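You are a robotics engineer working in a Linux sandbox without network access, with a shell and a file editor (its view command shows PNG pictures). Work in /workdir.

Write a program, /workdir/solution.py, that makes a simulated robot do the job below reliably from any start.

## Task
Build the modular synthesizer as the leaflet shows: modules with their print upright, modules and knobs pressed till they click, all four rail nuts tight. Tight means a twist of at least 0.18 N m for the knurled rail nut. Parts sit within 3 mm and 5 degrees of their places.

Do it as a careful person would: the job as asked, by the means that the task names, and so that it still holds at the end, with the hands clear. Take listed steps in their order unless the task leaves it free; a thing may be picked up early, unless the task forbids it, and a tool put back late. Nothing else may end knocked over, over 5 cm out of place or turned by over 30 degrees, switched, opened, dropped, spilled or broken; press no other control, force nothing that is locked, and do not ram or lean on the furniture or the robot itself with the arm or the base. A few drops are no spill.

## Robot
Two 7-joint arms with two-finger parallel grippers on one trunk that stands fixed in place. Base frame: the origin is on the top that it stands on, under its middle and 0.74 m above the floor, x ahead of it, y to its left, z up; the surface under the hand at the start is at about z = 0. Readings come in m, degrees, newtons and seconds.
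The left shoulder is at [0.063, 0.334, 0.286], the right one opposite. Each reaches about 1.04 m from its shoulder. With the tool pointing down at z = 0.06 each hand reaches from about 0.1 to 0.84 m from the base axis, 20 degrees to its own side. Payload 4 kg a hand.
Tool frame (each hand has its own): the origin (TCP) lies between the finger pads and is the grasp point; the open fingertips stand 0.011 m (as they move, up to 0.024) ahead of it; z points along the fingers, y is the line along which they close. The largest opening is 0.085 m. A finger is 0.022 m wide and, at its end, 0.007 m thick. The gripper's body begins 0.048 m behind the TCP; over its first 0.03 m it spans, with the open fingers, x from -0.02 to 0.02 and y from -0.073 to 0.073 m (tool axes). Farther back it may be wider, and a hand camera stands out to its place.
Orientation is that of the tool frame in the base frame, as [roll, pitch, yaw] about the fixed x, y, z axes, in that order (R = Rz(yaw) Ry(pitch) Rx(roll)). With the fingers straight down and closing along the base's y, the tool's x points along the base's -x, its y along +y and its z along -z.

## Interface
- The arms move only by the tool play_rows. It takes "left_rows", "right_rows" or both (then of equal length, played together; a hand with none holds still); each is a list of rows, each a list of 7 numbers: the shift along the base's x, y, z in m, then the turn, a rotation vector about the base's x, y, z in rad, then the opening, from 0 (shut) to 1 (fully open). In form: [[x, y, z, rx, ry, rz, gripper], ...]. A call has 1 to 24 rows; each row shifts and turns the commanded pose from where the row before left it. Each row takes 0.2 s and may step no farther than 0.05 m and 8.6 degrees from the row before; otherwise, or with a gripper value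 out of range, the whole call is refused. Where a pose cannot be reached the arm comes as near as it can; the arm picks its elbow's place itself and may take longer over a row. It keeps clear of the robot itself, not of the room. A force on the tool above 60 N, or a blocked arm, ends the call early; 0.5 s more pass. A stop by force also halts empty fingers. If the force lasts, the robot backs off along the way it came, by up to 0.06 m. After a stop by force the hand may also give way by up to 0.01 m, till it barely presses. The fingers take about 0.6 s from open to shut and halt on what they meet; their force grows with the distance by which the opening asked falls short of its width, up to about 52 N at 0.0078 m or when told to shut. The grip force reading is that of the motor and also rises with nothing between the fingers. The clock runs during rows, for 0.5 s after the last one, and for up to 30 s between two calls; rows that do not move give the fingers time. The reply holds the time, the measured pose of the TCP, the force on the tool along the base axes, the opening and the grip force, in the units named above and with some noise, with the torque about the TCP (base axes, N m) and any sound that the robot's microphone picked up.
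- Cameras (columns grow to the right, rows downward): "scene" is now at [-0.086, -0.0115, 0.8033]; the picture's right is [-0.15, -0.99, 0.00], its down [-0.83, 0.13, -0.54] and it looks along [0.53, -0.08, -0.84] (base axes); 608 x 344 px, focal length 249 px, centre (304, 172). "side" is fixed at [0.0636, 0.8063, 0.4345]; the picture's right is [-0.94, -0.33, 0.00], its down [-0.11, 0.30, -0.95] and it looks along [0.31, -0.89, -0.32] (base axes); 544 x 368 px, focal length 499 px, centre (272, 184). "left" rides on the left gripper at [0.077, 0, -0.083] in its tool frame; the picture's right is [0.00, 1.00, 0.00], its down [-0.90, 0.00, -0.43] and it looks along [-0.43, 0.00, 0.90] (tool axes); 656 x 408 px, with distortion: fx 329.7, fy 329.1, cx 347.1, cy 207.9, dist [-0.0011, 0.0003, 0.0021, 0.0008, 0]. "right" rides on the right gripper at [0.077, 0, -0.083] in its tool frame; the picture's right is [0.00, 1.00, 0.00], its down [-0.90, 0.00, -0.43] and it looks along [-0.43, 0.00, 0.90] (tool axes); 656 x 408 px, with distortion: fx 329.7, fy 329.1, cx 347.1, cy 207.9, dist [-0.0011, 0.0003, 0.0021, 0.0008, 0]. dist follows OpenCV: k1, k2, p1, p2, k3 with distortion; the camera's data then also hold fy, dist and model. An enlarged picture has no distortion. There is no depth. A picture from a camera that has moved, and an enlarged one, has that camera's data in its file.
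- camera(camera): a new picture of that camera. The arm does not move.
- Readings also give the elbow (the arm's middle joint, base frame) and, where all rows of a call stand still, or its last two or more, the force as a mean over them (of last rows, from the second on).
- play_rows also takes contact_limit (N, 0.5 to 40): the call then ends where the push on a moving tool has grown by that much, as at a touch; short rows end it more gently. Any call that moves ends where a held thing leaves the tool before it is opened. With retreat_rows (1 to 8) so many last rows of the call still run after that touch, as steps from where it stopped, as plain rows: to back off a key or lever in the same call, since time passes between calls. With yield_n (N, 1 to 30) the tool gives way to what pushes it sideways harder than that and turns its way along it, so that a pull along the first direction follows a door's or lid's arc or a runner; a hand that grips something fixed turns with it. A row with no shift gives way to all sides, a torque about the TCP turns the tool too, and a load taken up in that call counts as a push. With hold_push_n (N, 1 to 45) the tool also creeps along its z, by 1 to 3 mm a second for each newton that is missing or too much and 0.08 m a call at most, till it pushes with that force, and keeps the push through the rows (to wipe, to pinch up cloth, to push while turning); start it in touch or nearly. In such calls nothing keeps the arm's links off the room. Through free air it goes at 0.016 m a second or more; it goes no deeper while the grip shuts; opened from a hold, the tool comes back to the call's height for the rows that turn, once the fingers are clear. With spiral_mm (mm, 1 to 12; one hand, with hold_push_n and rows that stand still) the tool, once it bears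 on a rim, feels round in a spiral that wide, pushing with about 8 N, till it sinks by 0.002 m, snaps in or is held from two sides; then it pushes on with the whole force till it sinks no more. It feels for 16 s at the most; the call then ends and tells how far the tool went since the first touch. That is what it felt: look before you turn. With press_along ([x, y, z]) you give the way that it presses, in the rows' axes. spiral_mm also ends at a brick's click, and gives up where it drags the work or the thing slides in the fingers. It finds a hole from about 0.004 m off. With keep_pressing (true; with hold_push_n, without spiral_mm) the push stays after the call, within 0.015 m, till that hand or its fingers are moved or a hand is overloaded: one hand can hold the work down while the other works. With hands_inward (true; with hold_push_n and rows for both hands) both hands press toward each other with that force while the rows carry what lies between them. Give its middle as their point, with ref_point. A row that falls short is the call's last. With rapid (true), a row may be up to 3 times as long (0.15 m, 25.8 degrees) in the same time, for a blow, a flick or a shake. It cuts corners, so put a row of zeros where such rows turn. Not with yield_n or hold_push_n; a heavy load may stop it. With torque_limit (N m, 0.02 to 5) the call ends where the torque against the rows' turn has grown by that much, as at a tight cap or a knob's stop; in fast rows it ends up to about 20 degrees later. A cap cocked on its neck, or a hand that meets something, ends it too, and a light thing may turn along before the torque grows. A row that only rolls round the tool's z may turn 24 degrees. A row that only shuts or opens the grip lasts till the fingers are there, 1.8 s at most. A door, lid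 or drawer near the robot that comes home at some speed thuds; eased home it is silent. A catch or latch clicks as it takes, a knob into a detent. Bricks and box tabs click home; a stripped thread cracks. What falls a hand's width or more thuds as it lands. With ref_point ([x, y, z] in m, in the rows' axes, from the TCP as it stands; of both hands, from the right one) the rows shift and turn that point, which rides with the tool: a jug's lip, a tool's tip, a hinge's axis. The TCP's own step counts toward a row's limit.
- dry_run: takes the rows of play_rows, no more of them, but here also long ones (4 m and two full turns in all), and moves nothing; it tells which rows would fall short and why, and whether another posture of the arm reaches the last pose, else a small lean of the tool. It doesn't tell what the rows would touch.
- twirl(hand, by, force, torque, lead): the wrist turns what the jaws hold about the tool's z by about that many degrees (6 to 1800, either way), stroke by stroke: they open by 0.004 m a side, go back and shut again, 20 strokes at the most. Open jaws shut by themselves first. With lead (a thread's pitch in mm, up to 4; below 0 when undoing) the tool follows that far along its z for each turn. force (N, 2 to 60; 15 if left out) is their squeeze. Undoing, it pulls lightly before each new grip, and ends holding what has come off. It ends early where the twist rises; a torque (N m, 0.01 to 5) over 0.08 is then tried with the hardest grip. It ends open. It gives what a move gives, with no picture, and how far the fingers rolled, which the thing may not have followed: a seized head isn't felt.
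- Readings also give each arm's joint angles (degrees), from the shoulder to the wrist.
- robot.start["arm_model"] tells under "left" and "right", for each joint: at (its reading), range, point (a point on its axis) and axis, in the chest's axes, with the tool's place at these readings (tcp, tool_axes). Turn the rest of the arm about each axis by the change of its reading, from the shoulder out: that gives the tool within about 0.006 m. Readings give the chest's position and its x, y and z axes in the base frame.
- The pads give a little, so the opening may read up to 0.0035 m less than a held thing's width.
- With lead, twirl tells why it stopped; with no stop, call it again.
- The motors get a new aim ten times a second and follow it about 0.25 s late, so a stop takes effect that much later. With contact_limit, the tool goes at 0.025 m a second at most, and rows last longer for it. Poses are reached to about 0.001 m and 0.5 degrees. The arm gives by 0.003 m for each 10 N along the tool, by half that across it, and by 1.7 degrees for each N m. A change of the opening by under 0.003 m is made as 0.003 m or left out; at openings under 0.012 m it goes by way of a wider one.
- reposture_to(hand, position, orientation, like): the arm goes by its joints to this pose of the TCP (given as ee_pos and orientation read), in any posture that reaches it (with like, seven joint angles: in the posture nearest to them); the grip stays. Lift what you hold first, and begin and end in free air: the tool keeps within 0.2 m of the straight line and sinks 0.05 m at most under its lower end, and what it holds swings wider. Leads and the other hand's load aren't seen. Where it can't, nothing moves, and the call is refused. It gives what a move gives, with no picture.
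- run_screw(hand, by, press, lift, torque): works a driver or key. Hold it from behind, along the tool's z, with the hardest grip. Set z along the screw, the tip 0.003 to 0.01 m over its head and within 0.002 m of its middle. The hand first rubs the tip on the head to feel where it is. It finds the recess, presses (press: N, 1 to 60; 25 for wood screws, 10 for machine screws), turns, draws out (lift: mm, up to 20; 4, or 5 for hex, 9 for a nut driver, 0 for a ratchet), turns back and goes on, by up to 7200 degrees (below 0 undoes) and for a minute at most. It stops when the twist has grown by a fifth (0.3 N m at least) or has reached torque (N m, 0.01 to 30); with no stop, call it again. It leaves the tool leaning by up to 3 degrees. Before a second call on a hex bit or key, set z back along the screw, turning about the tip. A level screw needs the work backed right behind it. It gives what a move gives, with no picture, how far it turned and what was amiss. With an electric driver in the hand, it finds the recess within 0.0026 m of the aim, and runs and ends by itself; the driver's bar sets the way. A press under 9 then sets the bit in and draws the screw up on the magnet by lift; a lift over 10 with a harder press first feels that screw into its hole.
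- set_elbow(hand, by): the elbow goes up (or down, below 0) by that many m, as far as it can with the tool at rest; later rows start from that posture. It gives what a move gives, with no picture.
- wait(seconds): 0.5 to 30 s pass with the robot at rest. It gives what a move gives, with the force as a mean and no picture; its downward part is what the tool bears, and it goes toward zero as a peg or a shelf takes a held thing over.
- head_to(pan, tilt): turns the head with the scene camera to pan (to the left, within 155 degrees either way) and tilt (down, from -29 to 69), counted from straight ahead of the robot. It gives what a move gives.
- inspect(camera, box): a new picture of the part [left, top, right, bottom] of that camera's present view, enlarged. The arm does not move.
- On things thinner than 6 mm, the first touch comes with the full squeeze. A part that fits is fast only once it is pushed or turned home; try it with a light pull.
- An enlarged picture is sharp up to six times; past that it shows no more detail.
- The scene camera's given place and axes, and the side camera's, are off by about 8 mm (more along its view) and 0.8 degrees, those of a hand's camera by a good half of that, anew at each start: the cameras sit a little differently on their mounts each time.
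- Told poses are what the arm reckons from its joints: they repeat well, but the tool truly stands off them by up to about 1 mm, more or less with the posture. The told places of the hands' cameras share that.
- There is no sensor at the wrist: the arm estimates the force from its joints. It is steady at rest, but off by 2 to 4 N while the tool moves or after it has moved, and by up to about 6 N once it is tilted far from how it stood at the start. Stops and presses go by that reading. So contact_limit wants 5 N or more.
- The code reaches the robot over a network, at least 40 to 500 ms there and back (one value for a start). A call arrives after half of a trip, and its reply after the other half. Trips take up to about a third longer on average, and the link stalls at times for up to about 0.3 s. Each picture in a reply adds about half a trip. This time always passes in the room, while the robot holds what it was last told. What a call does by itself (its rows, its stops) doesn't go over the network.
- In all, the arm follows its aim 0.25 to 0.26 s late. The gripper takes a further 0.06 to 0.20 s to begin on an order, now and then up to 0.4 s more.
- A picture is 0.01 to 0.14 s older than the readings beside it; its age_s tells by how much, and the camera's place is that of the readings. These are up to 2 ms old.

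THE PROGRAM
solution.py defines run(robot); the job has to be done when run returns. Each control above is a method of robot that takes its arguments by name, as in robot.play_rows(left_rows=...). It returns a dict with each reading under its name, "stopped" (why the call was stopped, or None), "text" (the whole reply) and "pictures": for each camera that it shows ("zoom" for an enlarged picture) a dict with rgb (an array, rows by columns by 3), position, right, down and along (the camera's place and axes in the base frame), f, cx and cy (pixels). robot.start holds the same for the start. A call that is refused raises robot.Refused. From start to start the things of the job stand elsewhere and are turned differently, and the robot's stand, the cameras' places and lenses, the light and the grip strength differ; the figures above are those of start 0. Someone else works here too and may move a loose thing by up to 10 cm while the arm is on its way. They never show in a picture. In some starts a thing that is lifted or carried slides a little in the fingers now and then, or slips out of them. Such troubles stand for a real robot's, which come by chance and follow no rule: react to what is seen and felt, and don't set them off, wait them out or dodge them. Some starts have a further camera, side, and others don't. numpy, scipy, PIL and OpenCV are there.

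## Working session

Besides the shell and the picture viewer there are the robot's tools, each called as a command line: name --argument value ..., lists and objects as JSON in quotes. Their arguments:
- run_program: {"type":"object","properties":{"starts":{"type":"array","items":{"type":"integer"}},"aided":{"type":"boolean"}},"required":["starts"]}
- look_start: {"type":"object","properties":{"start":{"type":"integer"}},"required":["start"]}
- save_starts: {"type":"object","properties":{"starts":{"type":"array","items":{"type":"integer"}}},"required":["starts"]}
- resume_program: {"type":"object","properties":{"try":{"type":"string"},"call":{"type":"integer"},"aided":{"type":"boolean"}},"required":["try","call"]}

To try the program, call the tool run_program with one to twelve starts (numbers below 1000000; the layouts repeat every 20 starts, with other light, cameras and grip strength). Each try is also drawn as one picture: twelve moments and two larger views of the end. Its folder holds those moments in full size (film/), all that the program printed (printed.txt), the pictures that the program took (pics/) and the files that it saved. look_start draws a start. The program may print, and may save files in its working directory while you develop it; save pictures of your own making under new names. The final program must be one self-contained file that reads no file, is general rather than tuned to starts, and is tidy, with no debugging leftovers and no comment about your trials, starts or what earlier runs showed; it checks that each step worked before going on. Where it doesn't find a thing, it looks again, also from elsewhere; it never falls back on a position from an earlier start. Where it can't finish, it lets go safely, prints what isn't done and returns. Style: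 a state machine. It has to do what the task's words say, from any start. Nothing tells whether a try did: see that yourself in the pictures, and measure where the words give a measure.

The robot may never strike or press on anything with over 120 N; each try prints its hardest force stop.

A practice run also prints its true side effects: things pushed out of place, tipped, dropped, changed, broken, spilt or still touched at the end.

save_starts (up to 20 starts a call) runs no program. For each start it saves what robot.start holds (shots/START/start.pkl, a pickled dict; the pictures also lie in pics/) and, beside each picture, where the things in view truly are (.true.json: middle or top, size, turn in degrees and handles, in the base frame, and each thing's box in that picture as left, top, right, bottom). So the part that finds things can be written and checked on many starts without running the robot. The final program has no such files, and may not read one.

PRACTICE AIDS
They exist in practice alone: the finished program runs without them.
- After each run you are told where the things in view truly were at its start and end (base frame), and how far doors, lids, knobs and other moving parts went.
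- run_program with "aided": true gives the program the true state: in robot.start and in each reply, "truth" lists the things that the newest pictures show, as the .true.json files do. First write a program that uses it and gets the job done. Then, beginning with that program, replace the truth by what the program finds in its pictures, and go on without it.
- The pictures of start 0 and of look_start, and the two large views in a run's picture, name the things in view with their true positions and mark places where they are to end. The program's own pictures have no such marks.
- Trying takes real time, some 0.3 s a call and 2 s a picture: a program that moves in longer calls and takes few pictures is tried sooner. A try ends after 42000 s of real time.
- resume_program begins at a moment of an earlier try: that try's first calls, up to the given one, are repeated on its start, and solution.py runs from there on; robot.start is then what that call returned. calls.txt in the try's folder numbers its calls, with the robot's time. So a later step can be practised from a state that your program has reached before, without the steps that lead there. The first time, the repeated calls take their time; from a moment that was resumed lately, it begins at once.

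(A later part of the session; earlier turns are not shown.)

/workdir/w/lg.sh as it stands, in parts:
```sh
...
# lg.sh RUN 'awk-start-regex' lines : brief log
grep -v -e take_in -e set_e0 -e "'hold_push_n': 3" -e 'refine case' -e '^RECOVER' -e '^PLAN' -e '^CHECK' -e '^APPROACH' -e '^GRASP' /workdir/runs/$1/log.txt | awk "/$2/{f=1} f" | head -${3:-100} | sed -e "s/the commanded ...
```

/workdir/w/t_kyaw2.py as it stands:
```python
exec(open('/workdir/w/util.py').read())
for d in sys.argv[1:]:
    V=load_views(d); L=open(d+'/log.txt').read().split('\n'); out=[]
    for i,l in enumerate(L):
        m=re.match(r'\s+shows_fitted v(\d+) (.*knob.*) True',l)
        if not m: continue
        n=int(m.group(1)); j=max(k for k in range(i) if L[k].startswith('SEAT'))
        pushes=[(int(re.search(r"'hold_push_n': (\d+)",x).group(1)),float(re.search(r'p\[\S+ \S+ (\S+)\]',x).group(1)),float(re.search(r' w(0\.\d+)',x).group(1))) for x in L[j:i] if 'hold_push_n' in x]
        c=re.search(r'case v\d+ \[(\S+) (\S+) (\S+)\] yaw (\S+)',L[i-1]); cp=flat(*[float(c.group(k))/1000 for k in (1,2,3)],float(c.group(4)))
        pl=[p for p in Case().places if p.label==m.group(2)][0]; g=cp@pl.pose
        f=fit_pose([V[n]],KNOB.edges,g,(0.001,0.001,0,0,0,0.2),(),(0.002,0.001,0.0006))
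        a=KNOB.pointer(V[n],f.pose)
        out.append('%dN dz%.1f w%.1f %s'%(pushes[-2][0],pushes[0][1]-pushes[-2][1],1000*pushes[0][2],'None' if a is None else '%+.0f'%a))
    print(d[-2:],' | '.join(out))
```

run_program --starts '[60,61,62,64,65,66,69,72,74,76,78,90]'

```text
start 60: the program ran to its end; ended at 2347 s after 1072 calls; force stops 0; side effects: none; picture: runs/023_start60/film.png
truly, at the start (base frame, m): module case middle [0.35, -0.15, 0.046], turned -90.0 degrees; clamp rail middle [0.475, -0.15, 0.017], turned -91.0 degrees; clamp rail middle [0.525, -0.15, 0.017], turned -89.0 degrees; oscillator module middle [0.507, 0.086, 0.035], turned -24.0 degrees; wobbler module middle [0.342, 0.27, 0.035], turned 24.0 degrees; filter module middle [0.482, 0.277, 0.035], turned -138.0 degrees; envelope module middle [0.485, -0.385, 0.035], turned -90.0 degrees; output module middle [0.32, 0.085, 0.035], turned -90.0 degrees; knurled rail nut middle [0.439, -0.452, 0.019], turned -172.0 degrees; knurled rail nut middle [0.457, -0.563, 0.019], turned -95.0 degrees; knurled rail nut middle [0.585, -0.505, 0.019], turned 157.0 degrees; knurled rail nut middle [0.552, -0.576, 0.019], turned 161.0 degrees; module knob middle [0.22, -0.375, 0.009], turned -24.0 degrees; module knob middle [0.332, -0.591, 0.02], turned -1.0 degrees; module knob middle [0.398, -0.458, 0.02], turned 122.0 degrees; module knob middle [0.22, -0.537, 0.009], turned -175.0 degrees
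truly, at the end (base frame, m): module case middle [0.35, -0.15, 0.046], turned -90.0 degrees; clamp rail middle [0.289, -0.15, 0.063], turned 90.0 degrees; clamp rail middle [0.41, -0.151, 0.063], turned -90.0 degrees; oscillator module middle [0.35, -0.054, 0.053], turned -90.0 degrees; wobbler module middle [0.35, -0.104, 0.053], turned -90.0 degrees; filter module middle [0.35, -0.153, 0.053], turned -90.0 degrees; envelope module middle [0.35, -0.206, 0.053], turned -90.0 degrees; output module middle [0.35, -0.254, 0.053], turned -90.0 degrees; knurled rail nut middle [0.29, -0.009, 0.076], turned 115.0 degrees; knurled rail nut middle [0.41, -0.291, 0.076], turned -150.0 degrees; knurled rail nut middle [0.411, -0.009, 0.076], turned 171.0 degrees; knurled rail nut middle [0.289, -0.291, 0.076], turned -120.0 degrees; module knob middle [0.314, -0.153, 0.068], turned -91.0 degrees; module knob middle [0.386, -0.206, 0.068], turned -90.0 degrees; module knob middle [0.314, -0.053, 0.068], turned -90.0 degrees; module knob middle [0.386, -0.254, 0.068], turned -90.0 degrees
The synthesizer is built.

start 61: the program ran to its end; ended at 2351 s after 1033 calls; force stops 0; side effects: none; picture: runs/023_start61/film.png
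truly, at the start (base frame, m): module case middle [0.35, -0.1, 0.046], turned -90.0 degrees; clamp rail middle [0.475, -0.1, 0.017], turned -91.0 degrees; clamp rail middle [0.519, -0.136, 0.017], turned 92.0 degrees; oscillator module middle [0.485, 0.145, 0.035], turned -90.0 degrees; wobbler module middle [0.27, 0.285, 0.035], turned -161.0 degrees; filter module middle [0.425, 0.339, 0.035], turned 83.0 degrees; envelope module middle [0.485, -0.335, 0.035], turned -90.0 degrees; output module middle [0.32, 0.135, 0.035], turned -90.0 degrees; knurled rail nut middle [0.462, -0.527, 0.019], turned -102.0 degrees; knurled rail nut middle [0.509, -0.565, 0.013], turned 4.0 degrees; knurled rail nut middle [0.568, -0.429, 0.019], turned -165.0 degrees; knurled rail nut middle [0.507, -0.448, 0.019], turned -153.0 degrees; module knob middle [0.394, -0.37, 0.02], turned -147.0 degrees; module knob middle [0.239, -0.347, 0.02], turned -113.0 degrees; module knob middle [0.19, -0.448, 0.009], turned -109.0 degrees; module knob middle [0.329, -0.323, 0.02], turned -115.0 degrees
truly, at the end (base frame, m): module case middle [0.35, -0.1, 0.046], turned -90.0 degrees; clamp rail middle [0.289, -0.1, 0.063], turned 90.0 degrees; clamp rail middle [0.41, -0.1, 0.063], turned 90.0 degrees; oscillator module middle [0.35, -0.003, 0.053], turned -90.0 degrees; wobbler module middle [0.35, -0.054, 0.053], turned -90.0 degrees; filter module middle [0.35, -0.102, 0.053], turned -90.0 degrees; envelope module middle [0.35, -0.156, 0.053], turned -90.0 degrees; output module middle [0.35, -0.204, 0.053], turned -90.0 degrees; knurled rail nut middle [0.41, -0.241, 0.076], turned -127.0 degrees; knurled rail nut middle [0.29, 0.041, 0.076], turned -29.0 degrees; knurled rail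 nut middle [0.411, 0.041, 0.076], turned 113.0 degrees; knurled rail nut middle [0.289, -0.241, 0.076], turned -175.0 degrees; module knob middle [0.314, -0.003, 0.068], turned -89.0 degrees; module knob middle [0.386, -0.103, 0.068], turned -89.0 degrees; module knob middle [0.386, -0.156, 0.068], turned -89.0 degrees; module knob middle [0.386, -0.004, 0.068], turned -91.0 degrees
The synthesizer is built.

start 62: the program ran to its end; ended at 2095 s after 732 calls; force stops 0; side effects: none; picture: runs/023_start62/film.png
truly, at the start (base frame, m): module case middle [0.35, -0.15, 0.046], turned -90.0 degrees; clamp rail middle [0.475, -0.15, 0.017], turned -91.0 degrees; clamp rail middle [0.525, -0.15, 0.017], turned -89.0 degrees; oscillator module middle [0.485, 0.095, 0.035], turned -90.0 degrees; wobbler module middle [0.352, 0.221, 0.035], turned 148.0 degrees; filter module middle [0.517, 0.285, 0.035], turned 62.0 degrees; envelope module middle [0.485, -0.385, 0.035], turned -90.0 degrees; output module middle [0.32, 0.085, 0.035], turned -90.0 degrees; knurled rail nut middle [0.599, -0.541, 0.009], turned 69.0 degrees; knurled rail nut middle [0.51, -0.567, 0.019], turned -33.0 degrees; knurled rail nut middle [0.475, -0.468, 0.019], turned 80.0 degrees; knurled rail nut middle [0.549, -0.455, 0.019], turned 84.0 degrees; module knob middle [0.245, -0.479, 0.02], turned -128.0 degrees; module knob middle [0.203, -0.563, 0.009], turned 87.0 degrees; module knob middle [0.216, -0.418, 0.009], turned -155.0 degrees; module knob middle [0.335, -0.43, 0.02], turned -99.0 degrees
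truly, at the end (base frame, m): module case middle [0.35, -0.15, 0.046], turned -90.0 degrees; clamp rail middle [0.411, -0.149, 0.063], turned -90.0 degrees; clamp rail middle [0.289, -0.149, 0.063], turned 90.0 degrees; oscillator module middle [0.35, -0.053, 0.053], turned -90.0 degrees; wobbler module middle [0.35, -0.104, 0.053], turned -90.0 degrees; filter module middle [0.35, -0.152, 0.053], turned -90.0 degrees; envelope module middle [0.35, -0.205, 0.053], turned -90.0 degrees; output module middle [0.35, -0.254, 0.053], turned -90.0 degrees; knurled rail nut middle [0.411, -0.29, 0.076], turned 44.0 degrees; knurled rail nut middle [0.289, -0.29, 0.076], turned 104.0 degrees; knurled rail nut middle [0.289, -0.009, 0.076], turned -37.0 degrees; knurled rail nut middle [0.41, -0.008, 0.076], turned 92.0 degrees; module knob middle [0.245, -0.479, 0.02], turned -128.0 degrees; module knob middle [0.203, -0.563, 0.009], turned 87.0 degrees; module knob middle [0.216, -0.418, 0.009], turned -155.0 degrees; module knob middle [0.335, -0.43, 0.02], turned -99.0 degrees
Not done: lower right rail nut, upper knob of the oscillator module, lower knob of the oscillator module, upper knob of the wobbler module, upper knob of the filter module, lower knob of the filter module, upper knob of the envelope module, lower knob of the envelope module, upper knob of the output module

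start 64: the program ran to its end; ended at 2163 s after 966 calls; force stops 0; side effects: none; picture: runs/023_start64/film.png
truly, at the start (base frame, m): module case middle [0.35, -0.05, 0.046], turned -90.0 degrees; clamp rail middle [0.475, -0.05, 0.017], turned -91.0 degrees; clamp rail middle [0.525, -0.05, 0.017], turned -89.0 degrees; oscillator module middle [0.493, 0.241, 0.035], turned 74.0 degrees; wobbler module middle [0.219, 0.282, 0.033], turned 104.0 degrees; filter module middle [0.443, 0.374, 0.035], turned 64.0 degrees; envelope module middle [0.485, -0.285, 0.035], turned -90.0 degrees; output module middle [0.32, 0.185, 0.035], turned -90.0 degrees; knurled rail nut middle [0.459, -0.478, 0.019], turned -12.0 degrees; knurled rail nut middle [0.495, -0.36, 0.019], turned 94.0 degrees; knurled rail nut middle [0.569, -0.351, 0.019], turned -94.0 degrees; knurled rail nut middle [0.58, -0.461, 0.019], turned -174.0 degrees; module knob middle [0.195, -0.368, 0.009], turned 12.0 degrees; module knob middle [0.363, -0.511, 0.009], turned -26.0 degrees; module knob middle [0.25, -0.485, 0.02], turned 67.0 degrees; module knob middle [0.389, -0.328, 0.02], turned -29.0 degrees
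truly, at the end (base frame, m): module case middle [0.351, -0.05, 0.046], turned -90.0 degrees; clamp rail middle [0.29, -0.05, 0.063], turned -90.0 degrees; clamp rail middle [0.412, -0.051, 0.063], turned -90.0 degrees; oscillator module middle [0.351, 0.046, 0.053], turned -90.0 degrees; wobbler module middle [0.351, -0.005, 0.053], turned -90.0 degrees; filter module middle [0.351, -0.053, 0.053], turned -90.0 degrees; envelope module middle [0.351, -0.106, 0.053], turned -90.0 degrees; output module middle [0.35, -0.154, 0.053], turned -90.0 degrees; knurled rail nut middle [0.29, -0.191, 0.076], turned -62.0 degrees; knurled rail nut middle [0.411, 0.091, 0.076], turned 43.0 degrees; knurled rail nut middle [0.29, 0.091, 0.076], turned -98.0 degrees; knurled rail nut middle [0.411, -0.191, 0.076], turned -53.0 degrees; module knob middle [0.387, -0.106, 0.068], turned -91.0 degrees; module knob middle [0.386, -0.154, 0.068], turned -90.0 degrees; module knob middle [0.315, -0.106, 0.068], turned -90.0 degrees; module knob middle [0.315, -0.053, 0.068], turned -91.0 degrees
The synthesizer is built.

start 65: the program ran to its end; ended at 2248 s after 1013 calls; force stops 0; side effects: none; picture: runs/023_start65/film.png
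truly, at the start (base frame, m): module case middle [0.35, -0.15, 0.046], turned -90.0 degrees; clamp rail middle [0.475, -0.15, 0.017], turned -91.0 degrees; clamp rail middle [0.525, -0.15, 0.017], turned -89.0 degrees; oscillator module middle [0.485, 0.095, 0.035], turned -90.0 degrees; wobbler module middle [0.32, 0.255, 0.035], turned -44.0 degrees; filter module middle [0.502, 0.253, 0.035], turned -12.0 degrees; envelope module middle [0.43, -0.557, 0.035], turned -11.0 degrees; output module middle [0.32, 0.085, 0.035], turned -90.0 degrees; knurled rail nut middle [0.571, -0.5, 0.019], turned -78.0 degrees; knurled rail nut middle [0.512, -0.61, 0.011], turned 180.0 degrees; knurled rail nut middle [0.521, -0.499, 0.019], turned 100.0 degrees; knurled rail nut middle [0.58, -0.557, 0.019], turned 12.0 degrees; module knob middle [0.212, -0.589, 0.009], turned 69.0 degrees; module knob middle [0.322, -0.614, 0.009], turned 180.0 degrees; module knob middle [0.197, -0.539, 0.009], turned -57.0 degrees; module knob middle [0.306, -0.362, 0.02], turned -85.0 degrees
truly, at the end (base frame, m): module case middle [0.35, -0.15, 0.046], turned -90.0 degrees; clamp rail middle [0.29, -0.149, 0.063], turned 90.0 degrees; clamp rail middle [0.411, -0.149, 0.063], turned -90.0 degrees; oscillator module middle [0.35, -0.053, 0.053], turned -90.0 degrees; wobbler module middle [0.35, -0.104, 0.053], turned -90.0 degrees; filter module middle [0.35, -0.152, 0.053], turned -90.0 degrees; envelope module middle [0.35, -0.206, 0.053], turned -90.0 degrees; output module middle [0.35, -0.254, 0.053], turned -90.0 degrees; knurled rail nut middle [0.41, -0.291, 0.076], turned -99.0 degrees; knurled rail nut middle [0.411, -0.009, 0.076], turned 64.0 degrees; knurled rail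 nut middle [0.29, -0.008, 0.076], turned 40.0 degrees; knurled rail nut middle [0.289, -0.29, 0.076], turned 137.0 degrees; module knob middle [0.386, -0.152, 0.068], turned -90.0 degrees; module knob middle [0.314, -0.205, 0.068], turned -90.0 degrees; module knob middle [0.386, -0.206, 0.068], turned -91.0 degrees; module knob middle [0.386, -0.053, 0.068], turned -91.0 degrees
The synthesizer is built.

start 66: the program ran to its end; ended at 2245 s after 949 calls; force stops 0; side effects: none; picture: runs/023_start66/film.png
truly, at the start (base frame, m): module case middle [0.35, -0.25, 0.046], turned -90.0 degrees; clamp rail middle [0.475, -0.25, 0.017], turned -91.0 degrees; clamp rail middle [0.525, -0.25, 0.017], turned -89.0 degrees; oscillator module middle [0.485, -0.005, 0.035], turned -90.0 degrees; wobbler module middle [0.332, 0.105, 0.035], turned 147.0 degrees; filter module middle [0.49, 0.134, 0.035], turned 3.0 degrees; envelope module middle [0.485, -0.485, 0.035], turned -90.0 degrees; output module middle [0.32, -0.015, 0.035], turned -90.0 degrees; knurled rail nut middle [0.487, -0.612, 0.019], turned -87.0 degrees; knurled rail nut middle [0.436, -0.65, 0.019], turned 102.0 degrees; knurled rail nut middle [0.58, -0.58, 0.019], turned -134.0 degrees; knurled rail nut middle [0.528, -0.66, 0.019], turned -26.0 degrees; module knob middle [0.266, -0.721, 0.009], turned 12.0 degrees; module knob middle [0.342, -0.606, 0.02], turned -55.0 degrees; module knob middle [0.236, -0.593, 0.02], turned -14.0 degrees; module knob middle [0.384, -0.567, 0.02], turned 74.0 degrees
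truly, at the end (base frame, m): module case middle [0.35, -0.25, 0.046], turned -90.0 degrees; clamp rail middle [0.289, -0.25, 0.063], turned 90.0 degrees; clamp rail middle [0.411, -0.25, 0.063], turned -90.0 degrees; oscillator module middle [0.35, -0.153, 0.053], turned -90.0 degrees; wobbler module middle [0.35, -0.204, 0.053], turned -90.0 degrees; filter module middle [0.35, -0.253, 0.053], turned -90.0 degrees; envelope module middle [0.35, -0.306, 0.053], turned -90.0 degrees; output module middle [0.35, -0.354, 0.053], turned -90.0 degrees; knurled rail nut middle [0.411, -0.391, 0.076], turned -116.0 degrees; knurled rail nut middle [0.29, -0.391, 0.076], turned -132.0 degrees; knurled rail nut middle [0.29, -0.109, 0.076], turned 102.0 degrees; knurled rail nut middle [0.411, -0.109, 0.076], turned -33.0 degrees; module knob middle [0.314, -0.306, 0.068], turned -90.0 degrees; module knob middle [0.386, -0.306, 0.068], turned -90.0 degrees; module knob middle [0.314, -0.252, 0.068], turned -91.0 degrees; module knob middle [0.386, -0.204, 0.068], turned -90.0 degrees
The synthesizer is built.

start 69: the program ran to its end; ended at 2319 s after 1037 calls; force stops 0; side effects: none; picture: runs/023_start69/film.png
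truly, at the start (base frame, m): module case middle [0.36, -0.225, 0.046], turned -89.0 degrees; clamp rail middle [0.475, -0.25, 0.017], turned -91.0 degrees; clamp rail middle [0.525, -0.25, 0.017], turned -89.0 degrees; oscillator module middle [0.485, -0.005, 0.035], turned -90.0 degrees; wobbler module middle [0.288, 0.084, 0.035], turned 46.0 degrees; filter module middle [0.457, 0.161, 0.035], turned -63.0 degrees; envelope module middle [0.519, -0.581, 0.035], turned 174.0 degrees; output module middle [0.32, -0.015, 0.035], turned -90.0 degrees; knurled rail nut middle [0.604, -0.612, 0.013], turned 89.0 degrees; knurled rail nut middle [0.501, -0.691, 0.019], turned -179.0 degrees; knurled rail nut middle [0.551, -0.713, 0.013], turned -177.0 degrees; knurled rail nut middle [0.45, -0.685, 0.019], turned -128.0 degrees; module knob middle [0.329, -0.506, 0.02], turned -93.0 degrees; module knob middle [0.281, -0.62, 0.02], turned -33.0 degrees; module knob middle [0.395, -0.643, 0.02], turned 171.0 degrees; module knob middle [0.211, -0.441, 0.009], turned 20.0 degrees
truly, at the end (base frame, m): module case middle [0.36, -0.225, 0.046], turned -89.0 degrees; clamp rail middle [0.299, -0.225, 0.063], turned -89.0 degrees; clamp rail middle [0.42, -0.224, 0.063], turned -90.0 degrees; oscillator module middle [0.359, -0.128, 0.053], turned -89.0 degrees; wobbler module middle [0.359, -0.179, 0.053], turned -89.0 degrees; filter module middle [0.36, -0.227, 0.053], turned -89.0 degrees; envelope module middle [0.361, -0.281, 0.053], turned -89.0 degrees; output module middle [0.361, -0.329, 0.053], turned -90.0 degrees; knurled rail nut middle [0.298, -0.084, 0.076], turned 98.0 degrees; knurled rail nut middle [0.422, -0.365, 0.076], turned -167.0 degrees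; knurled rail nut middle [0.301, -0.366, 0.076], turned -176.0 degrees; knurled rail nut middle [0.419, -0.083, 0.076], turned -152.0 degrees; module knob middle [0.395, -0.128, 0.068], turned -90.0 degrees; module knob middle [0.325, -0.281, 0.068], turned -90.0 degrees; module knob middle [0.395, -0.179, 0.068], turned -90.0 degrees; module knob middle [0.396, -0.227, 0.068], turned -90.0 degrees
The synthesizer is built.

start 72: the program ran to its end; ended at 2095 s after 951 calls; force stops 0; side effects: none; picture: runs/023_start72/film.png
truly, at the start (base frame, m): module case middle [0.35, -0.15, 0.046], turned -90.0 degrees; clamp rail middle [0.475, -0.15, 0.017], turned -91.0 degrees; clamp rail middle [0.525, -0.15, 0.017], turned -89.0 degrees; oscillator module middle [0.485, 0.095, 0.035], turned -90.0 degrees; wobbler module middle [0.299, 0.204, 0.035], turned -55.0 degrees; filter module middle [0.513, 0.217, 0.035], turned -112.0 degrees; envelope module middle [0.597, -0.415, 0.034], turned 83.0 degrees; output module middle [0.32, 0.085, 0.035], turned -90.0 degrees; knurled rail nut middle [0.575, -0.327, 0.019], turned -162.0 degrees; knurled rail nut middle [0.476, -0.583, 0.019], turned 139.0 degrees; knurled rail nut middle [0.466, -0.447, 0.019], turned 9.0 degrees; knurled rail nut middle [0.603, -0.559, 0.013], turned -87.0 degrees; module knob middle [0.34, -0.427, 0.02], turned 68.0 degrees; module knob middle [0.246, -0.58, 0.02], turned -133.0 degrees; module knob middle [0.201, -0.531, 0.009], turned -69.0 degrees; module knob middle [0.232, -0.387, 0.02], turned -67.0 degrees
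truly, at the end (base frame, m): module case middle [0.35, -0.15, 0.046], turned -90.0 degrees; clamp rail middle [0.29, -0.149, 0.063], turned -90.0 degrees; clamp rail middle [0.411, -0.149, 0.063], turned -90.0 degrees; oscillator module middle [0.35, -0.053, 0.053], turned -90.0 degrees; wobbler module middle [0.35, -0.104, 0.053], turned -90.0 degrees; filter module middle [0.35, -0.152, 0.053], turned -90.0 degrees; envelope module middle [0.35, -0.206, 0.053], turned -90.0 degrees; output module middle [0.35, -0.254, 0.053], turned -90.0 degrees; knurled rail nut middle [0.411, -0.009, 0.076], turned -47.0 degrees; knurled rail nut middle [0.29, -0.291, 0.076], turned -101.0 degrees; knurled rail nut middle [0.411, -0.291, 0.076], turned -11.0 degrees; knurled rail nut middle [0.29, -0.009, 0.076], turned -129.0 degrees; module knob middle [0.386, -0.104, 0.068], turned -90.0 degrees; module knob middle [0.386, -0.254, 0.068], turned -89.0 degrees; module knob middle [0.314, -0.206, 0.068], turned -91.0 degrees; module knob middle [0.314, -0.152, 0.068], turned -90.0 degrees
The synthesizer is built.

start 74: the program ran to its end; ended at 2615 s after 1185 calls; force stops 0; side effects: none; picture: runs/023_start74/film.png
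truly, at the start (base frame, m): module case middle [0.35, -0.15, 0.046], turned -90.0 degrees; clamp rail middle [0.475, -0.15, 0.017], turned -91.0 degrees; clamp rail middle [0.525, -0.15, 0.017], turned -89.0 degrees; oscillator module middle [0.478, 0.123, 0.035], turned -93.0 degrees; wobbler module middle [0.285, 0.203, 0.035], turned -66.0 degrees; filter module middle [0.529, 0.258, 0.035], turned -162.0 degrees; envelope module middle [0.485, -0.385, 0.035], turned -90.0 degrees; output module middle [0.32, 0.085, 0.035], turned -90.0 degrees; knurled rail nut middle [0.585, -0.524, 0.019], turned -92.0 degrees; knurled rail nut middle [0.458, -0.579, 0.019], turned 98.0 degrees; knurled rail nut middle [0.484, -0.441, 0.019], turned -70.0 degrees; knurled rail nut middle [0.558, -0.469, 0.019], turned -138.0 degrees; module knob middle [0.381, -0.487, 0.02], turned 17.0 degrees; module knob middle [0.184, -0.41, 0.009], turned 44.0 degrees; module knob middle [0.288, -0.574, 0.02], turned 166.0 degrees; module knob middle [0.268, -0.482, 0.02], turned -105.0 degrees
truly, at the end (base frame, m): module case middle [0.351, -0.15, 0.046], turned -90.0 degrees; clamp rail middle [0.289, -0.149, 0.063], turned 90.0 degrees; clamp rail middle [0.41, -0.149, 0.063], turned -90.0 degrees; oscillator module middle [0.351, -0.053, 0.053], turned -90.0 degrees; wobbler module middle [0.351, -0.104, 0.053], turned -90.0 degrees; filter module middle [0.351, -0.152, 0.053], turned -90.0 degrees; envelope module middle [0.351, -0.206, 0.053], turned -90.0 degrees; output module middle [0.351, -0.254, 0.053], turned -90.0 degrees; knurled rail nut middle [0.411, -0.291, 0.076], turned -113.0 degrees; knurled rail nut middle [0.29, -0.291, 0.076], turned -144.0 degrees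; knurled rail nut middle [0.29, -0.009, 0.076], turned -180.0 degrees; knurled rail nut middle [0.411, -0.009, 0.076], turned -159.0 degrees; module knob middle [0.387, -0.053, 0.068], turned -90.0 degrees; module knob middle [0.315, -0.152, 0.068], turned -90.0 degrees; module knob middle [0.387, -0.206, 0.068], turned -91.0 degrees; module knob middle [0.387, -0.104, 0.068], turned -89.0 degrees
The synthesizer is built.

start 76: the program ran to its end; ended at 779 s after 486 calls; force stops 0; side effects: none; picture: runs/023_start76/film.png
truly, at the start (base frame, m): module case middle [0.35, -0.15, 0.046], turned -90.0 degrees; clamp rail middle [0.475, -0.15, 0.017], turned -91.0 degrees; clamp rail middle [0.514, -0.1, 0.017], turned 86.0 degrees; oscillator module middle [0.485, 0.095, 0.035], turned -90.0 degrees; wobbler module middle [0.293, 0.195, 0.035], turned -34.0 degrees; filter module middle [0.496, 0.258, 0.035], turned -126.0 degrees; envelope module middle [0.485, -0.385, 0.035], turned -90.0 degrees; output module middle [0.32, 0.085, 0.035], turned -90.0 degrees; knurled rail nut middle [0.563, -0.561, 0.019], turned 149.0 degrees; knurled rail nut middle [0.469, -0.595, 0.019], turned 0.0 degrees; knurled rail nut middle [0.612, -0.426, 0.013], turned 78.0 degrees; knurled rail nut middle [0.576, -0.478, 0.019], turned -118.0 degrees; module knob middle [0.298, -0.43, 0.02], turned -73.0 degrees; module knob middle [0.203, -0.393, 0.009], turned -148.0 degrees; module knob middle [0.306, -0.563, 0.02], turned -60.0 degrees; module knob middle [0.268, -0.367, 0.02], turned 38.0 degrees
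truly, at the end (base frame, m): module case middle [0.35, -0.15, 0.046], turned -90.0 degrees; clamp rail middle [0.475, -0.15, 0.017], turned -91.0 degrees; clamp rail middle [0.514, -0.1, 0.017], turned 86.0 degrees; oscillator module middle [0.35, -0.054, 0.053], turned -90.0 degrees; wobbler module middle [0.35, -0.104, 0.053], turned -90.0 degrees; filter module middle [0.35, -0.153, 0.053], turned -90.0 degrees; envelope module middle [0.35, -0.206, 0.053], turned -90.0 degrees; output module middle [0.321, 0.108, 0.033], turned -90.0 degrees; knurled rail nut middle [0.563, -0.561, 0.019], turned 149.0 degrees; knurled rail nut middle [0.469, -0.595, 0.019], turned 0.0 degrees; knurled rail nut middle [0.612, -0.426, 0.013], turned 78.0 degrees; knurled rail nut middle [0.576, -0.478, 0.019], turned -118.0 degrees; module knob middle [0.298, -0.43, 0.02], turned -73.0 degrees; module knob middle [0.203, -0.393, 0.009], turned -148.0 degrees; module knob middle [0.306, -0.563, 0.02], turned -60.0 degrees; module knob middle [0.268, -0.367, 0.02], turned 38.0 degrees
Not done: output module, lower rail, upper rail, lower left rail nut, lower right rail nut, upper left rail nut, upper right rail nut, upper knob of the oscillator module, lower knob of the oscillator module, upper knob of the wobbler module, upper knob of the filter module, lower knob of the filter module, upper knob of the envelope module, lower knob of the envelope module, upper knob of the output module

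start 78: the program ran to its end; ended at 2154 s after 990 calls; force stops 0; side effects: none; picture: runs/023_start78/film.png
truly, at the start (base frame, m): module case middle [0.35, -0.25, 0.046], turned -90.0 degrees; clamp rail middle [0.475, -0.25, 0.017], turned -91.0 degrees; clamp rail middle [0.525, -0.25, 0.017], turned -89.0 degrees; oscillator module middle [0.485, -0.005, 0.035], turned -90.0 degrees; wobbler module middle [0.315, 0.152, 0.035], turned -29.0 degrees; filter module middle [0.513, 0.103, 0.035], turned 108.0 degrees; envelope module middle [0.505, -0.475, 0.035], turned -80.0 degrees; output module middle [0.32, -0.015, 0.035], turned -90.0 degrees; knurled rail nut middle [0.494, -0.687, 0.019], turned 110.0 degrees; knurled rail nut middle [0.581, -0.661, 0.019], turned 113.0 degrees; knurled rail nut middle [0.579, -0.562, 0.019], turned 27.0 degrees; knurled rail nut middle [0.447, -0.583, 0.019], turned 148.0 degrees; module knob middle [0.274, -0.688, 0.02], turned 25.0 degrees; module knob middle [0.415, -0.689, 0.02], turned 164.0 degrees; module knob middle [0.182, -0.433, 0.009], turned -125.0 degrees; module knob middle [0.215, -0.619, 0.009], turned -30.0 degrees
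truly, at the end (base frame, m): module case middle [0.35, -0.25, 0.046], turned -90.0 degrees; clamp rail middle [0.41, -0.25, 0.063], turned 90.0 degrees; clamp rail middle [0.289, -0.249, 0.063], turned 90.0 degrees; oscillator module middle [0.35, -0.154, 0.053], turned -90.0 degrees; wobbler module middle [0.35, -0.204, 0.053], turned -90.0 degrees; filter module middle [0.35, -0.253, 0.053], turned -90.0 degrees; envelope module middle [0.35, -0.306, 0.053], turned -90.0 degrees; output module middle [0.35, -0.354, 0.053], turned -90.0 degrees; knurled rail nut middle [0.41, -0.391, 0.076], turned 85.0 degrees; knurled rail nut middle [0.289, -0.391, 0.076], turned -156.0 degrees; knurled rail nut middle [0.411, -0.109, 0.076], turned 4.0 degrees; knurled rail nut middle [0.29, -0.109, 0.076], turned 37.0 degrees; module knob middle [0.386, -0.253, 0.068], turned -89.0 degrees; module knob middle [0.314, -0.252, 0.068], turned -91.0 degrees; module knob middle [0.314, -0.306, 0.068], turned -90.0 degrees; module knob middle [0.386, -0.306, 0.068], turned -90.0 degrees
The synthesizer is built.

start 90: the program ran to its end; ended at 2291 s after 1000 calls; force stops 0; side effects: none; picture: runs/023_start90/film.png
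truly, at the start (base frame, m): module case middle [0.304, 0.113, 0.046], turned 86.0 degrees; clamp rail middle [0.425, 0.1, 0.017], turned -91.0 degrees; clamp rail middle [0.475, 0.1, 0.017], turned -89.0 degrees; oscillator module middle [0.419, 0.381, 0.035], turned -157.0 degrees; wobbler module middle [0.196, 0.437, 0.035], turned -41.0 degrees; filter module middle [0.451, 0.499, 0.035], turned -88.0 degrees; envelope module middle [0.435, -0.135, 0.035], turned -90.0 degrees; output module middle [0.27, 0.335, 0.035], turned -90.0 degrees; knurled rail nut middle [0.484, -0.216, 0.019], turned -60.0 degrees; knurled rail nut middle [0.426, -0.243, 0.019], turned -20.0 degrees; knurled rail nut middle [0.552, -0.264, 0.013], turned -90.0 degrees; knurled rail nut middle [0.535, -0.185, 0.019], turned 64.0 degrees; module knob middle [0.295, -0.183, 0.02], turned -157.0 degrees; module knob middle [0.156, -0.16, 0.009], turned -117.0 degrees; module knob middle [0.315, -0.241, 0.02], turned 86.0 degrees; module knob middle [0.28, -0.292, 0.02], turned 152.0 degrees
truly, at the end (base frame, m): module case middle [0.304, 0.113, 0.046], turned 86.0 degrees; clamp rail middle [0.365, 0.109, 0.063], turned -94.0 degrees; clamp rail middle [0.244, 0.117, 0.063], turned -94.0 degrees; oscillator module middle [0.298, 0.016, 0.053], turned 86.0 degrees; wobbler module middle [0.301, 0.067, 0.053], turned 86.0 degrees; filter module middle [0.305, 0.115, 0.053], turned 86.0 degrees; envelope module middle [0.308, 0.168, 0.053], turned 86.0 degrees; output module middle [0.311, 0.217, 0.053], turned 86.0 degrees; knurled rail nut middle [0.356, -0.032, 0.076], turned -48.0 degrees; knurled rail nut middle [0.253, 0.257, 0.076], turned -52.0 degrees; knurled rail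 nut middle [0.235, -0.024, 0.076], turned -99.0 degrees; knurled rail nut middle [0.374, 0.249, 0.076], turned 69.0 degrees; module knob middle [0.262, 0.019, 0.068], turned 87.0 degrees; module knob middle [0.34, 0.113, 0.068], turned 87.0 degrees; module knob middle [0.269, 0.117, 0.068], turned 87.0 degrees; module knob middle [0.266, 0.069, 0.068], turned 87.0 degrees
The synthesizer is built.
```

```bash
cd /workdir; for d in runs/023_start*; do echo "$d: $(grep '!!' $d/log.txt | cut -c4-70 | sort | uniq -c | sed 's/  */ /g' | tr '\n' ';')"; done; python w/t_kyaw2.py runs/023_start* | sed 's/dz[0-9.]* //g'
```

```text
runs/023_start60:  1 The synthesizer is built.; 1 align: the left hand was stopped: stopped in row 6 (left hand): the; 1 approach: the rail nut is not where it was; 1 grasp: the wobbler module was not lifted: stopped in row 5 (left ha; 1 stage: the right hand was stopped: stopped in row 9 (right hand): t;
runs/023_start61:  1 The synthesizer is built.; 1 approach: the rail nut is not where it was; 1 stage: the right hand was stopped: stopped in row 6 (right hand): t;
runs/023_start62:  1 Not done: lower right rail nut, upper knob of the oscillator module; 1 align: the right hand was stopped: stopped in row 9 (right hand): t; 1 approach: the clamp rail is not where it was;
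runs/023_start64:  1 The synthesizer is built.;
runs/023_start65:  1 The synthesizer is built.;
runs/023_start66:  1 The synthesizer is built.; 1 approach: the knob is not where it was; 1 approach: the rail nut is not where it was;
runs/023_start69:  1 The synthesizer is built.; 1 approach: the knob is not where it was;
runs/023_start72:  1 The synthesizer is built.; 1 grasp: the fingers did not close on the oscillator module;
runs/023_start74:  1 The synthesizer is built.; 1 align: the left hand was stopped: stopped in row 7 (left hand): the; 2 seat: the filter module did not go into its place; 6 seat: the wobbler module did not go into its place; 1 tighten: the right hand fell short;
runs/023_start76:  1 Not done: output module, lower rail, upper rail, lower left rail nu; 1 align: the right hand was stopped: stopped in row 5 (right hand): t; 1 approach: the envelope module is not where it was;
runs/023_start78:  1 The synthesizer is built.; 1 align: the right hand was stopped: stopped in row 5 (right hand): t; 1 approach: the envelope module is not where it was;
runs/023_start90:  1 The synthesizer is built.;
60 15N w19.5 +0 | 35N w19.5 +2 | 25N w19.5 -0 | 25N w19.5 -1 | 25N w19.5 -0 | 35N w19.5 -0 | 25N w19.5 +1 | 35N w19.5 -0
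61 15N w19.5 -1 | 25N w19.5 +1 | 25N w19.5 -0 | 25N w19.5 +1 | 35N w19.5 +1 | 25N w19.5 -0 | 25N w19.5 +0 | 25N w19.5 +1
62 
64 25N w19.6 +0 | 35N w19.6 -0 | 35N w19.6 -1 | 25N w19.6 -1 | 25N w19.6 -1 | 35N w19.6 -1 | 25N w19.6 -0 | 35N w19.6 +0
65 35N w19.5 -1 | 35N w19.5 -1 | 25N w19.5 -1 | 25N w19.5 +1 | 15N w19.5 +0 | 35N w19.5 -0 | 25N w19.5 +0 | 25N w19.5 -0
66 25N w19.7 -0 | 25N w19.7 -2 | 35N w19.7 -0 | 35N w19.7 -1 | 15N w19.7 -0 | 25N w19.7 -1 | 25N w19.7 -1 | 25N w19.7 +0
69 25N w19.6 -1 | 25N w19.6 -1 | 15N w19.6 -0 | 25N w19.6 +1 | 35N w19.6 -0 | 25N w19.6 -1 | 35N w19.6 +1 | 15N w19.6 +1
72 25N w19.4 +2 | 25N w19.4 +0 | 35N w19.4 -1 | 35N w19.4 -0 | 15N w19.4 +0 | 35N w19.4 -0 | 15N w19.4 -2 | 25N w19.4 +1
74 25N w19.5 -0 | 25N w19.5 -1 | 25N w19.5 +0 | 15N w19.5 -1 | 25N w19.5 +0 | 25N w19.5 -1 | 25N w19.5 +0 | 35N w19.5 -0
76 
78 35N w19.6 +1 | 35N w19.6 +2 | 15N w19.6 -0 | 25N w19.6 -0 | 25N w19.6 +1 | 25N w19.6 +0 | 25N w19.6 +0 | 25N w19.6 -0
90 35N w19.6 +1 | 25N w19.6 +2 | 35N w19.6 +0 | 25N w19.6 +0 | 25N w19.6 -1 | 15N w19.6 +1 | 25N w19.6 +1 | 35N w19.6 -1
```

```bash
cd /workdir && n=$(grep -n '!!' runs/023_start62/log.txt | head -1 | cut -d: -f1); sed -n "$((n-22)),\$p" runs/023_start62/log.txt | grep -v set_e0 | sed -e "s/the commanded pose is now the measured one//" -e 's/ real [0-9]*//' -e 's/ kn[0-9.]*([-0-9,]*)//g' | cut -c1-270 | head -75
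```

```text
    refine case v248 [350.7 -150.0 10.6] yaw -90.17 tilt 0.10 moved [0.2 0.3 -0.2] yaw -0.01 share 0.96 doubt 0.18 
SEAT [248 t436] output module offsets [-0.2 -1.2 0.2 -0.2 -1.1 -0.1]
   [251 t444.0] r play_13 {'contact_limit': 6} p[350.0 -253.6 88.0] o[-179.8, 0.2, -90.2] F[-0.5, 0.2, 1.6] w0.008 stopped in row 13 (right hand): TOUCH 
   [252 t445.8] r play_5 {'hold_push_n': 7} p[350.1 -253.6 87.9] o[-179.8, 0.2, -90.2] F[-1.2, 0.1, 6.6] w0.008  
PRESS [252 t446] offsets [-0.1 0.3 1.4 -0.1 0.2 1.5]
   [253 t447.6] r play_5 {'hold_push_n': 15} p[350.3 -253.6 87.7] o[-179.8, 0.2, -90.3] F[-2.7, -0.3, 14.6] w0.008  
   [254 t449.4] r play_5 {'hold_push_n': 25} p[350.4 -253.6 87.6] o[-179.8, 0.2, -90.2] F[-4.6, -0.6, 23.1] w0.008  
   [255 t451.2] r play_5 {'hold_push_n': 35} p[350.6 -253.7 87.4] o[-179.7, 0.3, -90.2] F[-6.6, -1.0, 33.6] w0.008  
   [256 t453.1] r play_5 {'hold_push_n': 45} p[350.1 -253.6 81.2] o[-179.7, 0.3, -90.2] F[-7.9, -2.2, 40.1] w0.008  ['heard: snap']
RELEASE [256 t453] offsets [0.0 0.4 -5.4 0.0 0.3 -5.1]
   [257 t454.7] r play_4 {'hold_push_n': 3} p[350.1 -253.6 81.2] o[-179.8, 0.3, -90.2] F[-1.0, -0.4, 1.9] w0.008  
CHECK [258 t456] 
    refine case v260 [350.7 -150.1 10.7] yaw -90.22 tilt 0.07 moved [0.0 -0.1 0.1] yaw -0.04 share 0.84 doubt 0.13 
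    shows_fitted v261 output module True [-0.0 -0.1 0.0][-0.   -0.   -0.15] share 0.83 
CHOOSE [261 t458] r elbow 0.69 j[ 30  13  19 127  -7  39 -96]
FIND [261 t458] clamp rail [475.6 -151.7 22.0]
    take_in v265 cl0.9(475,-151) cl0.9(523,-151) cl0.7(609,-200) ra1.0(508,-571) ra1.0(548,-453) ra1.0(473,-470) ra0.6(590,-552) ra0.6(211,389) 
    measure v[266] clamp rail [475.5 -150.7 11.0] yaw 89.16 tilt 0.00 share 1.00 
PLAN [266 t466] 
    grasp right cost 0.7 direct True lean -0 yaw 89 
APPROACH [266 t466] 
    refine v270 moved [-8.2 2.6 0.0] yaw 0.74 share 0.28 
!! approach: the clamp rail is not where it was
RECOVER [270 t475] 
    take_in v276 cl0.6(475,-150) cl0.9(526,-150) cl0.7(609,-200) ra1.0(508,-571) ra1.0(548,-453) ra1.0(473,-470) ra0.6(590,-552) ra0.6(211,389) cl0.8(494,-82) 
CHOOSE [276 t482] r elbow 0.66 j[  40   27   23   95   -1   62 -108]
FIND [276 t482] clamp rail [526.7 -150.8 22.0]
    take_in v279 cl0.9(525,-150) cl0.7(609,-200) ra1.0(508,-571) ra1.0(548,-453) ra1.0(473,-470) ra0.6(590,-552) ra0.6(211,389) cl0.8(493,-82) 
    measure v[280] clamp rail [525.6 -150.8 11.0] yaw 90.57 tilt 0.00 share 1.00 
PLAN [280 t488] 
    grasp (False, False)None 
    grasp right cost 14.5 direct False lean 0 yaw 91 
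APPROACH [280 t488] 
    refine v284 moved [-0.4 -0.0 0.0] yaw -0.01 share 1.00 
GRASP [284 t497] 
   [290 t507.7] r play_8 {'contact_limit': 10} p[525.5 -175.5 41.0] o[179.7, 0.2, -89.6] F[-1.2, -0.1, 1.1] w0.02  
STAGE [293 t513] 
    in_hand v294 [0.0 0.1 0.0][-0.   -0.   -0.01] 
    in_hand v297 [-0.0 -0.0 0.0][ 0.   -0.    0.02] 
   [298 t518.5] r play_9 {'contact_limit': 11} p[541.0 -195.6 41.8] o[-180.0, 0.1, -90.1] F[-1.5, -0.3, -0.5] w0.0149  
FIND [300 t522] clamp rail [541.0 -170.9 22.6]
    take_in v304 cl0.7(609,-200) ra1.0(508,-571) ra1.0(548,-453) ra1.0(473,-470) ra0.6(590,-552) ra0.6(211,389) cl0.8(491,-85) cl1.0(541,-170) 
    measure v[305] clamp rail [541.1 -171.0 11.0] yaw 89.77 tilt 0.00 share 1.00 
PLAN [305 t528] 
    grasp right cost 0.7 direct True lean -0 yaw 90 
APPROACH [305 t528] 
    refine v309 moved [-0.3 0.5 0.0] yaw -0.01 share 1.00 
GRASP [309 t536] 
   [313 t543.9] r play_8 {'contact_limit': 10} p[540.7 -244.3 36.8] o[180.0, -0.2, -90.2] F[-0.7, -0.4, 1.6] w0.0264  
ALIGN [316 t550] 
    in_hand v321 [0.1 0.1 -0.0][-0.    0.    0.03] 
    refine case v322 [349.7 -150.6 10.7] yaw -90.22 tilt 0.17 moved [-1.0 -0.5 0.0] yaw -0.01 share 0.97 doubt 0.16 
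SEAT [322 t559] lower rail offsets [2.0 2.2 -1.3 1.5 2.2 -0.9]
   [325 t566.0] r play_11 {'contact_limit': 6} p[290.0 -77.7 83.6] o[-179.6, -0.2, 89.8] F[-0.9, 0.0, 2.3] w0.0149  
   [326 t567.8] r play_5 {'hold_push_n': 7} p[289.9 -76.7 83.4] o[-179.7, -0.3, 89.7] F[-1.4, -0.2, 9.1] w0.0149  
RELEASE [326 t568] offsets [0.5 0.2 -0.2 -0.1 0.2 0.2]
   [327 t569.5] r play_4 {'hold_push_n': 3} p[289.7 -76.8 83.4] o[-179.6, -0.4, 89.8] F[0.0, 0.3, 0.6] w0.0149  
CHECK [328 t571] 
    refine case v330 [350.1 -150.6 10.5] yaw -90.24 tilt 0.28 moved [0.4 0.1 -0.2] yaw -0.02 share 0.97 doubt 0.11 
    shows_fitted v331 lower rail True [-0.5 -0.0 0.0][-0.    0.   -0.08] share 0.97 
CHOOSE [331 t573] r elbow 0.68 j[ 29  20 -22 119  10  42  31]
FIND [331 t573] clamp rail [491.4 -85.4 22.0]
    take_in v335 cl0.7(609,-200) ra1.0(508,-571) ra1.0(548,-453) ra1.0(473,-470) ra0.6(590,-552) ra0.6(211,389) cl0.8(491,-82) 
    measure v[336] clamp rail [493.8 -85.2 11.0] yaw 89.34 tilt 0.00 share 1.00 
PLAN [336 t580] 
    grasp right cost 0.7 direct True lean -0 yaw 269 
APPROACH [336 t580] 
    refine v341 moved [-0.5 -0.2 0.0] yaw 0.08 share 0.98 
GRASP [341 t590] 
   [347 t601.3] r play_8 {'contact_limit': 10} p[493.9 -11.6 36.5] o[180.0, 0.2, 89.4] F[-1.5, 0.6, 1.2] w0.0264  
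ALIGN [350 t606] 
STAGE [350 t606] 
    in_hand v351 [0.1 0.1 0.0][0.   0.   0.04] 
    in_hand v354 [0.0 0.0 0.0][-0.   -0.   -0.01] 
   [355 t612.8] r play_9 {'contact_limit': 11} p[480.6 42.7 36.3] o[180.0, 0.2, 89.8] F[-1.7, 0.8, 2.6] w0.0149  
```

```bash
cd /workdir && n=$(grep -n 'FIND.*output' runs/023_start76/log.txt | head -1 | cut -d: -f1); sed -n "$n,\$p" runs/023_start76/log.txt | grep -v -e set_e0 -e repos0 | sed -e "s/the commanded pose is now the measured one//" -e 's/ real [0-9]*//' -e 's/ \(kn\|ra\|cl\)[0-9.]*([-0-9,]*)//g' | cut -c1-220 | head -70
```

```text
FIND [257 t415] output module [321.0 84.3 39.0]
    take_in v261 ou0.9(319,85) ou0.7(186,210) 
    measure v[262] output module [320.2 83.2 11.0] yaw -90.35 tilt 0.00 share 0.89 
PLAN [262 t421] 
    grasp right cost 0.0 direct True lean 0 yaw 90 
APPROACH [262 t421] 
    refine v266 moved [-0.0 0.9 -0.0] yaw 0.08 share 0.88 
GRASP [266 t428] 
   [268 t432.1] r play_8 {'contact_limit': 10} p[320.6 84.1 68.0] o[-179.8, 0.0, -90.3] F[-0.7, -0.1, 0.0] w0.0216  
ALIGN [271 t437] 
   [273 t438.4] r play_15 {} p[328.9 -9.8 151.4] o[179.8, 0.4, -90.3] F[-0.4, 1.6, -0.8] w0.0 stopped in row 5 (right hand): the held thing left the tool ['heard: thud']
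!! align: the right hand was stopped: stopped in row 5 (right hand): the held thing left the tool; 
RECOVER [273 t438] 
    take_in v279 ou0.7(186,210) 
CHOOSE [279 t446] r elbow 0.65 j[  56   28    0   88    6   71 -149]
FIND [279 t446] output module [186.4 211.0 28.0]
    take_in v285 ou0.7(171,211) 
    measure v[286] output module [171.4 211.0 -4.0] yaw 12.00 tilt 0.00 share 0.00 
CHOOSE [286 t459] l elbow 0.71 j[  59    1  -17  131   12   59 -144]
FIND [286 t459] output module [171.6 211.0 28.0]
    take_in v289 ou0.7(181,217) ou0.7(262,204) 
    measure v[290] output module [182.6 219.7 12.0] yaw 18.00 tilt 0.00 share 0.00 
CHOOSE [290 t465] l elbow 0.70 j[ 79 -11  51 136  -1  57 -57]
FIND [290 t465] output module [262.5 204.5 39.0]
    take_in v293 ou0.4(262,204) 
    measure v[294] output module [266.6 200.0 36.9] yaw 173.27 tilt 26.04 share 0.21 
CHOOSE [294 t470] l elbow 0.70 j[  67   -4    2  134   18   53 -107]
FIND [294 t470] output module [262.5 204.5 39.0]
    take_in v297 ou0.2(262,204) ou0.6(332,222) 
    measure v[298] output module [264.5 206.0 9.4] yaw -0.84 tilt 7.99 share 0.22 
CHOOSE [298 t475] l elbow 0.71 j[ 66  -5  31 129   3  54 -67]
FIND [298 t475] output module [332.5 222.3 39.0]
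    take_in v301 ou0.4(332,222) 
    measure v[302] output module [329.6 223.7 15.3] yaw 32.80 tilt 8.04 share 0.06 
CHOOSE [302 t480] l elbow 0.71 j[ 69  -2  21 132  21  48 -91]
FIND [302 t480] output module [332.5 222.3 39.0]
    take_in v305 ou0.2(332,222) 
    measure v[306] output module [336.7 224.5 11.0] yaw 31.95 tilt 0.00 share 0.05 
CHOOSE [306 t485] l elbow 0.70 j[ 55   3  35 122  -2  55 -48]
SEARCH [306 t485] 
    take_in v309 
    take_in v312 
    take_in v317 
    take_in v322 
    take_in v326 
    take_in v329 
    take_in v334 
    take_in v337 
    take_in v340 
    take_in v344 ou0.7(421,-429) 
CHOOSE [344 t566] r elbow 0.70 j[ -7 -11  26 141 -13  31  45]
FIND [344 t566] output module [421.1 -429.4 39.0]
    take_in v347 ou0.7(440,-433) 
    measure v[348] output module [436.7 -440.1 3.8] yaw -95.07 tilt 16.69 share 0.08 
CHOOSE [348 t570] r elbow 0.71 j[ -5   0  18 129  -9  37  31]
FIND [348 t570] output module [440.5 -433.3 39.0]
    take_in v351 ou0.7(435,-434) 
    measure v[352] output module [436.7 -432.9 18.9] yaw -90.24 tilt 22.89 share 0.10 
CHOOSE [352 t575] r elbow 0.69 j[ -2  16  17 105  -5  59  21]
SEARCH [352 t575] 
    take_in v355 ou0.7(437,-439) 
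CHOOSE [355 t581] r elbow 0.70 j[ 12   6  27 118   1  53 -66]
FIND [355 t581] output module [437.1 -439.6 39.0]
    take_in v358 ou0.7(443,-434) 
    measure v[359] output module [434.9 -432.4 24.0] yaw -94.92 tilt 12.55 share 0.06 
CHOOSE [359 t586] r elbow 0.70 j[ 20   7  22 120  13  45 -68]
FIND [359 t586] output module [443.4 -434.7 39.0]
    take_in v362 ou0.7(431,-436) 
    measure v[363] output module [435.6 -435.8 26.3] yaw -90.28 tilt 19.75 share 0.14 
CHOOSE [363 t590] r elbow 0.69 j[ -1  16  16 104  -4  59 -39]
```

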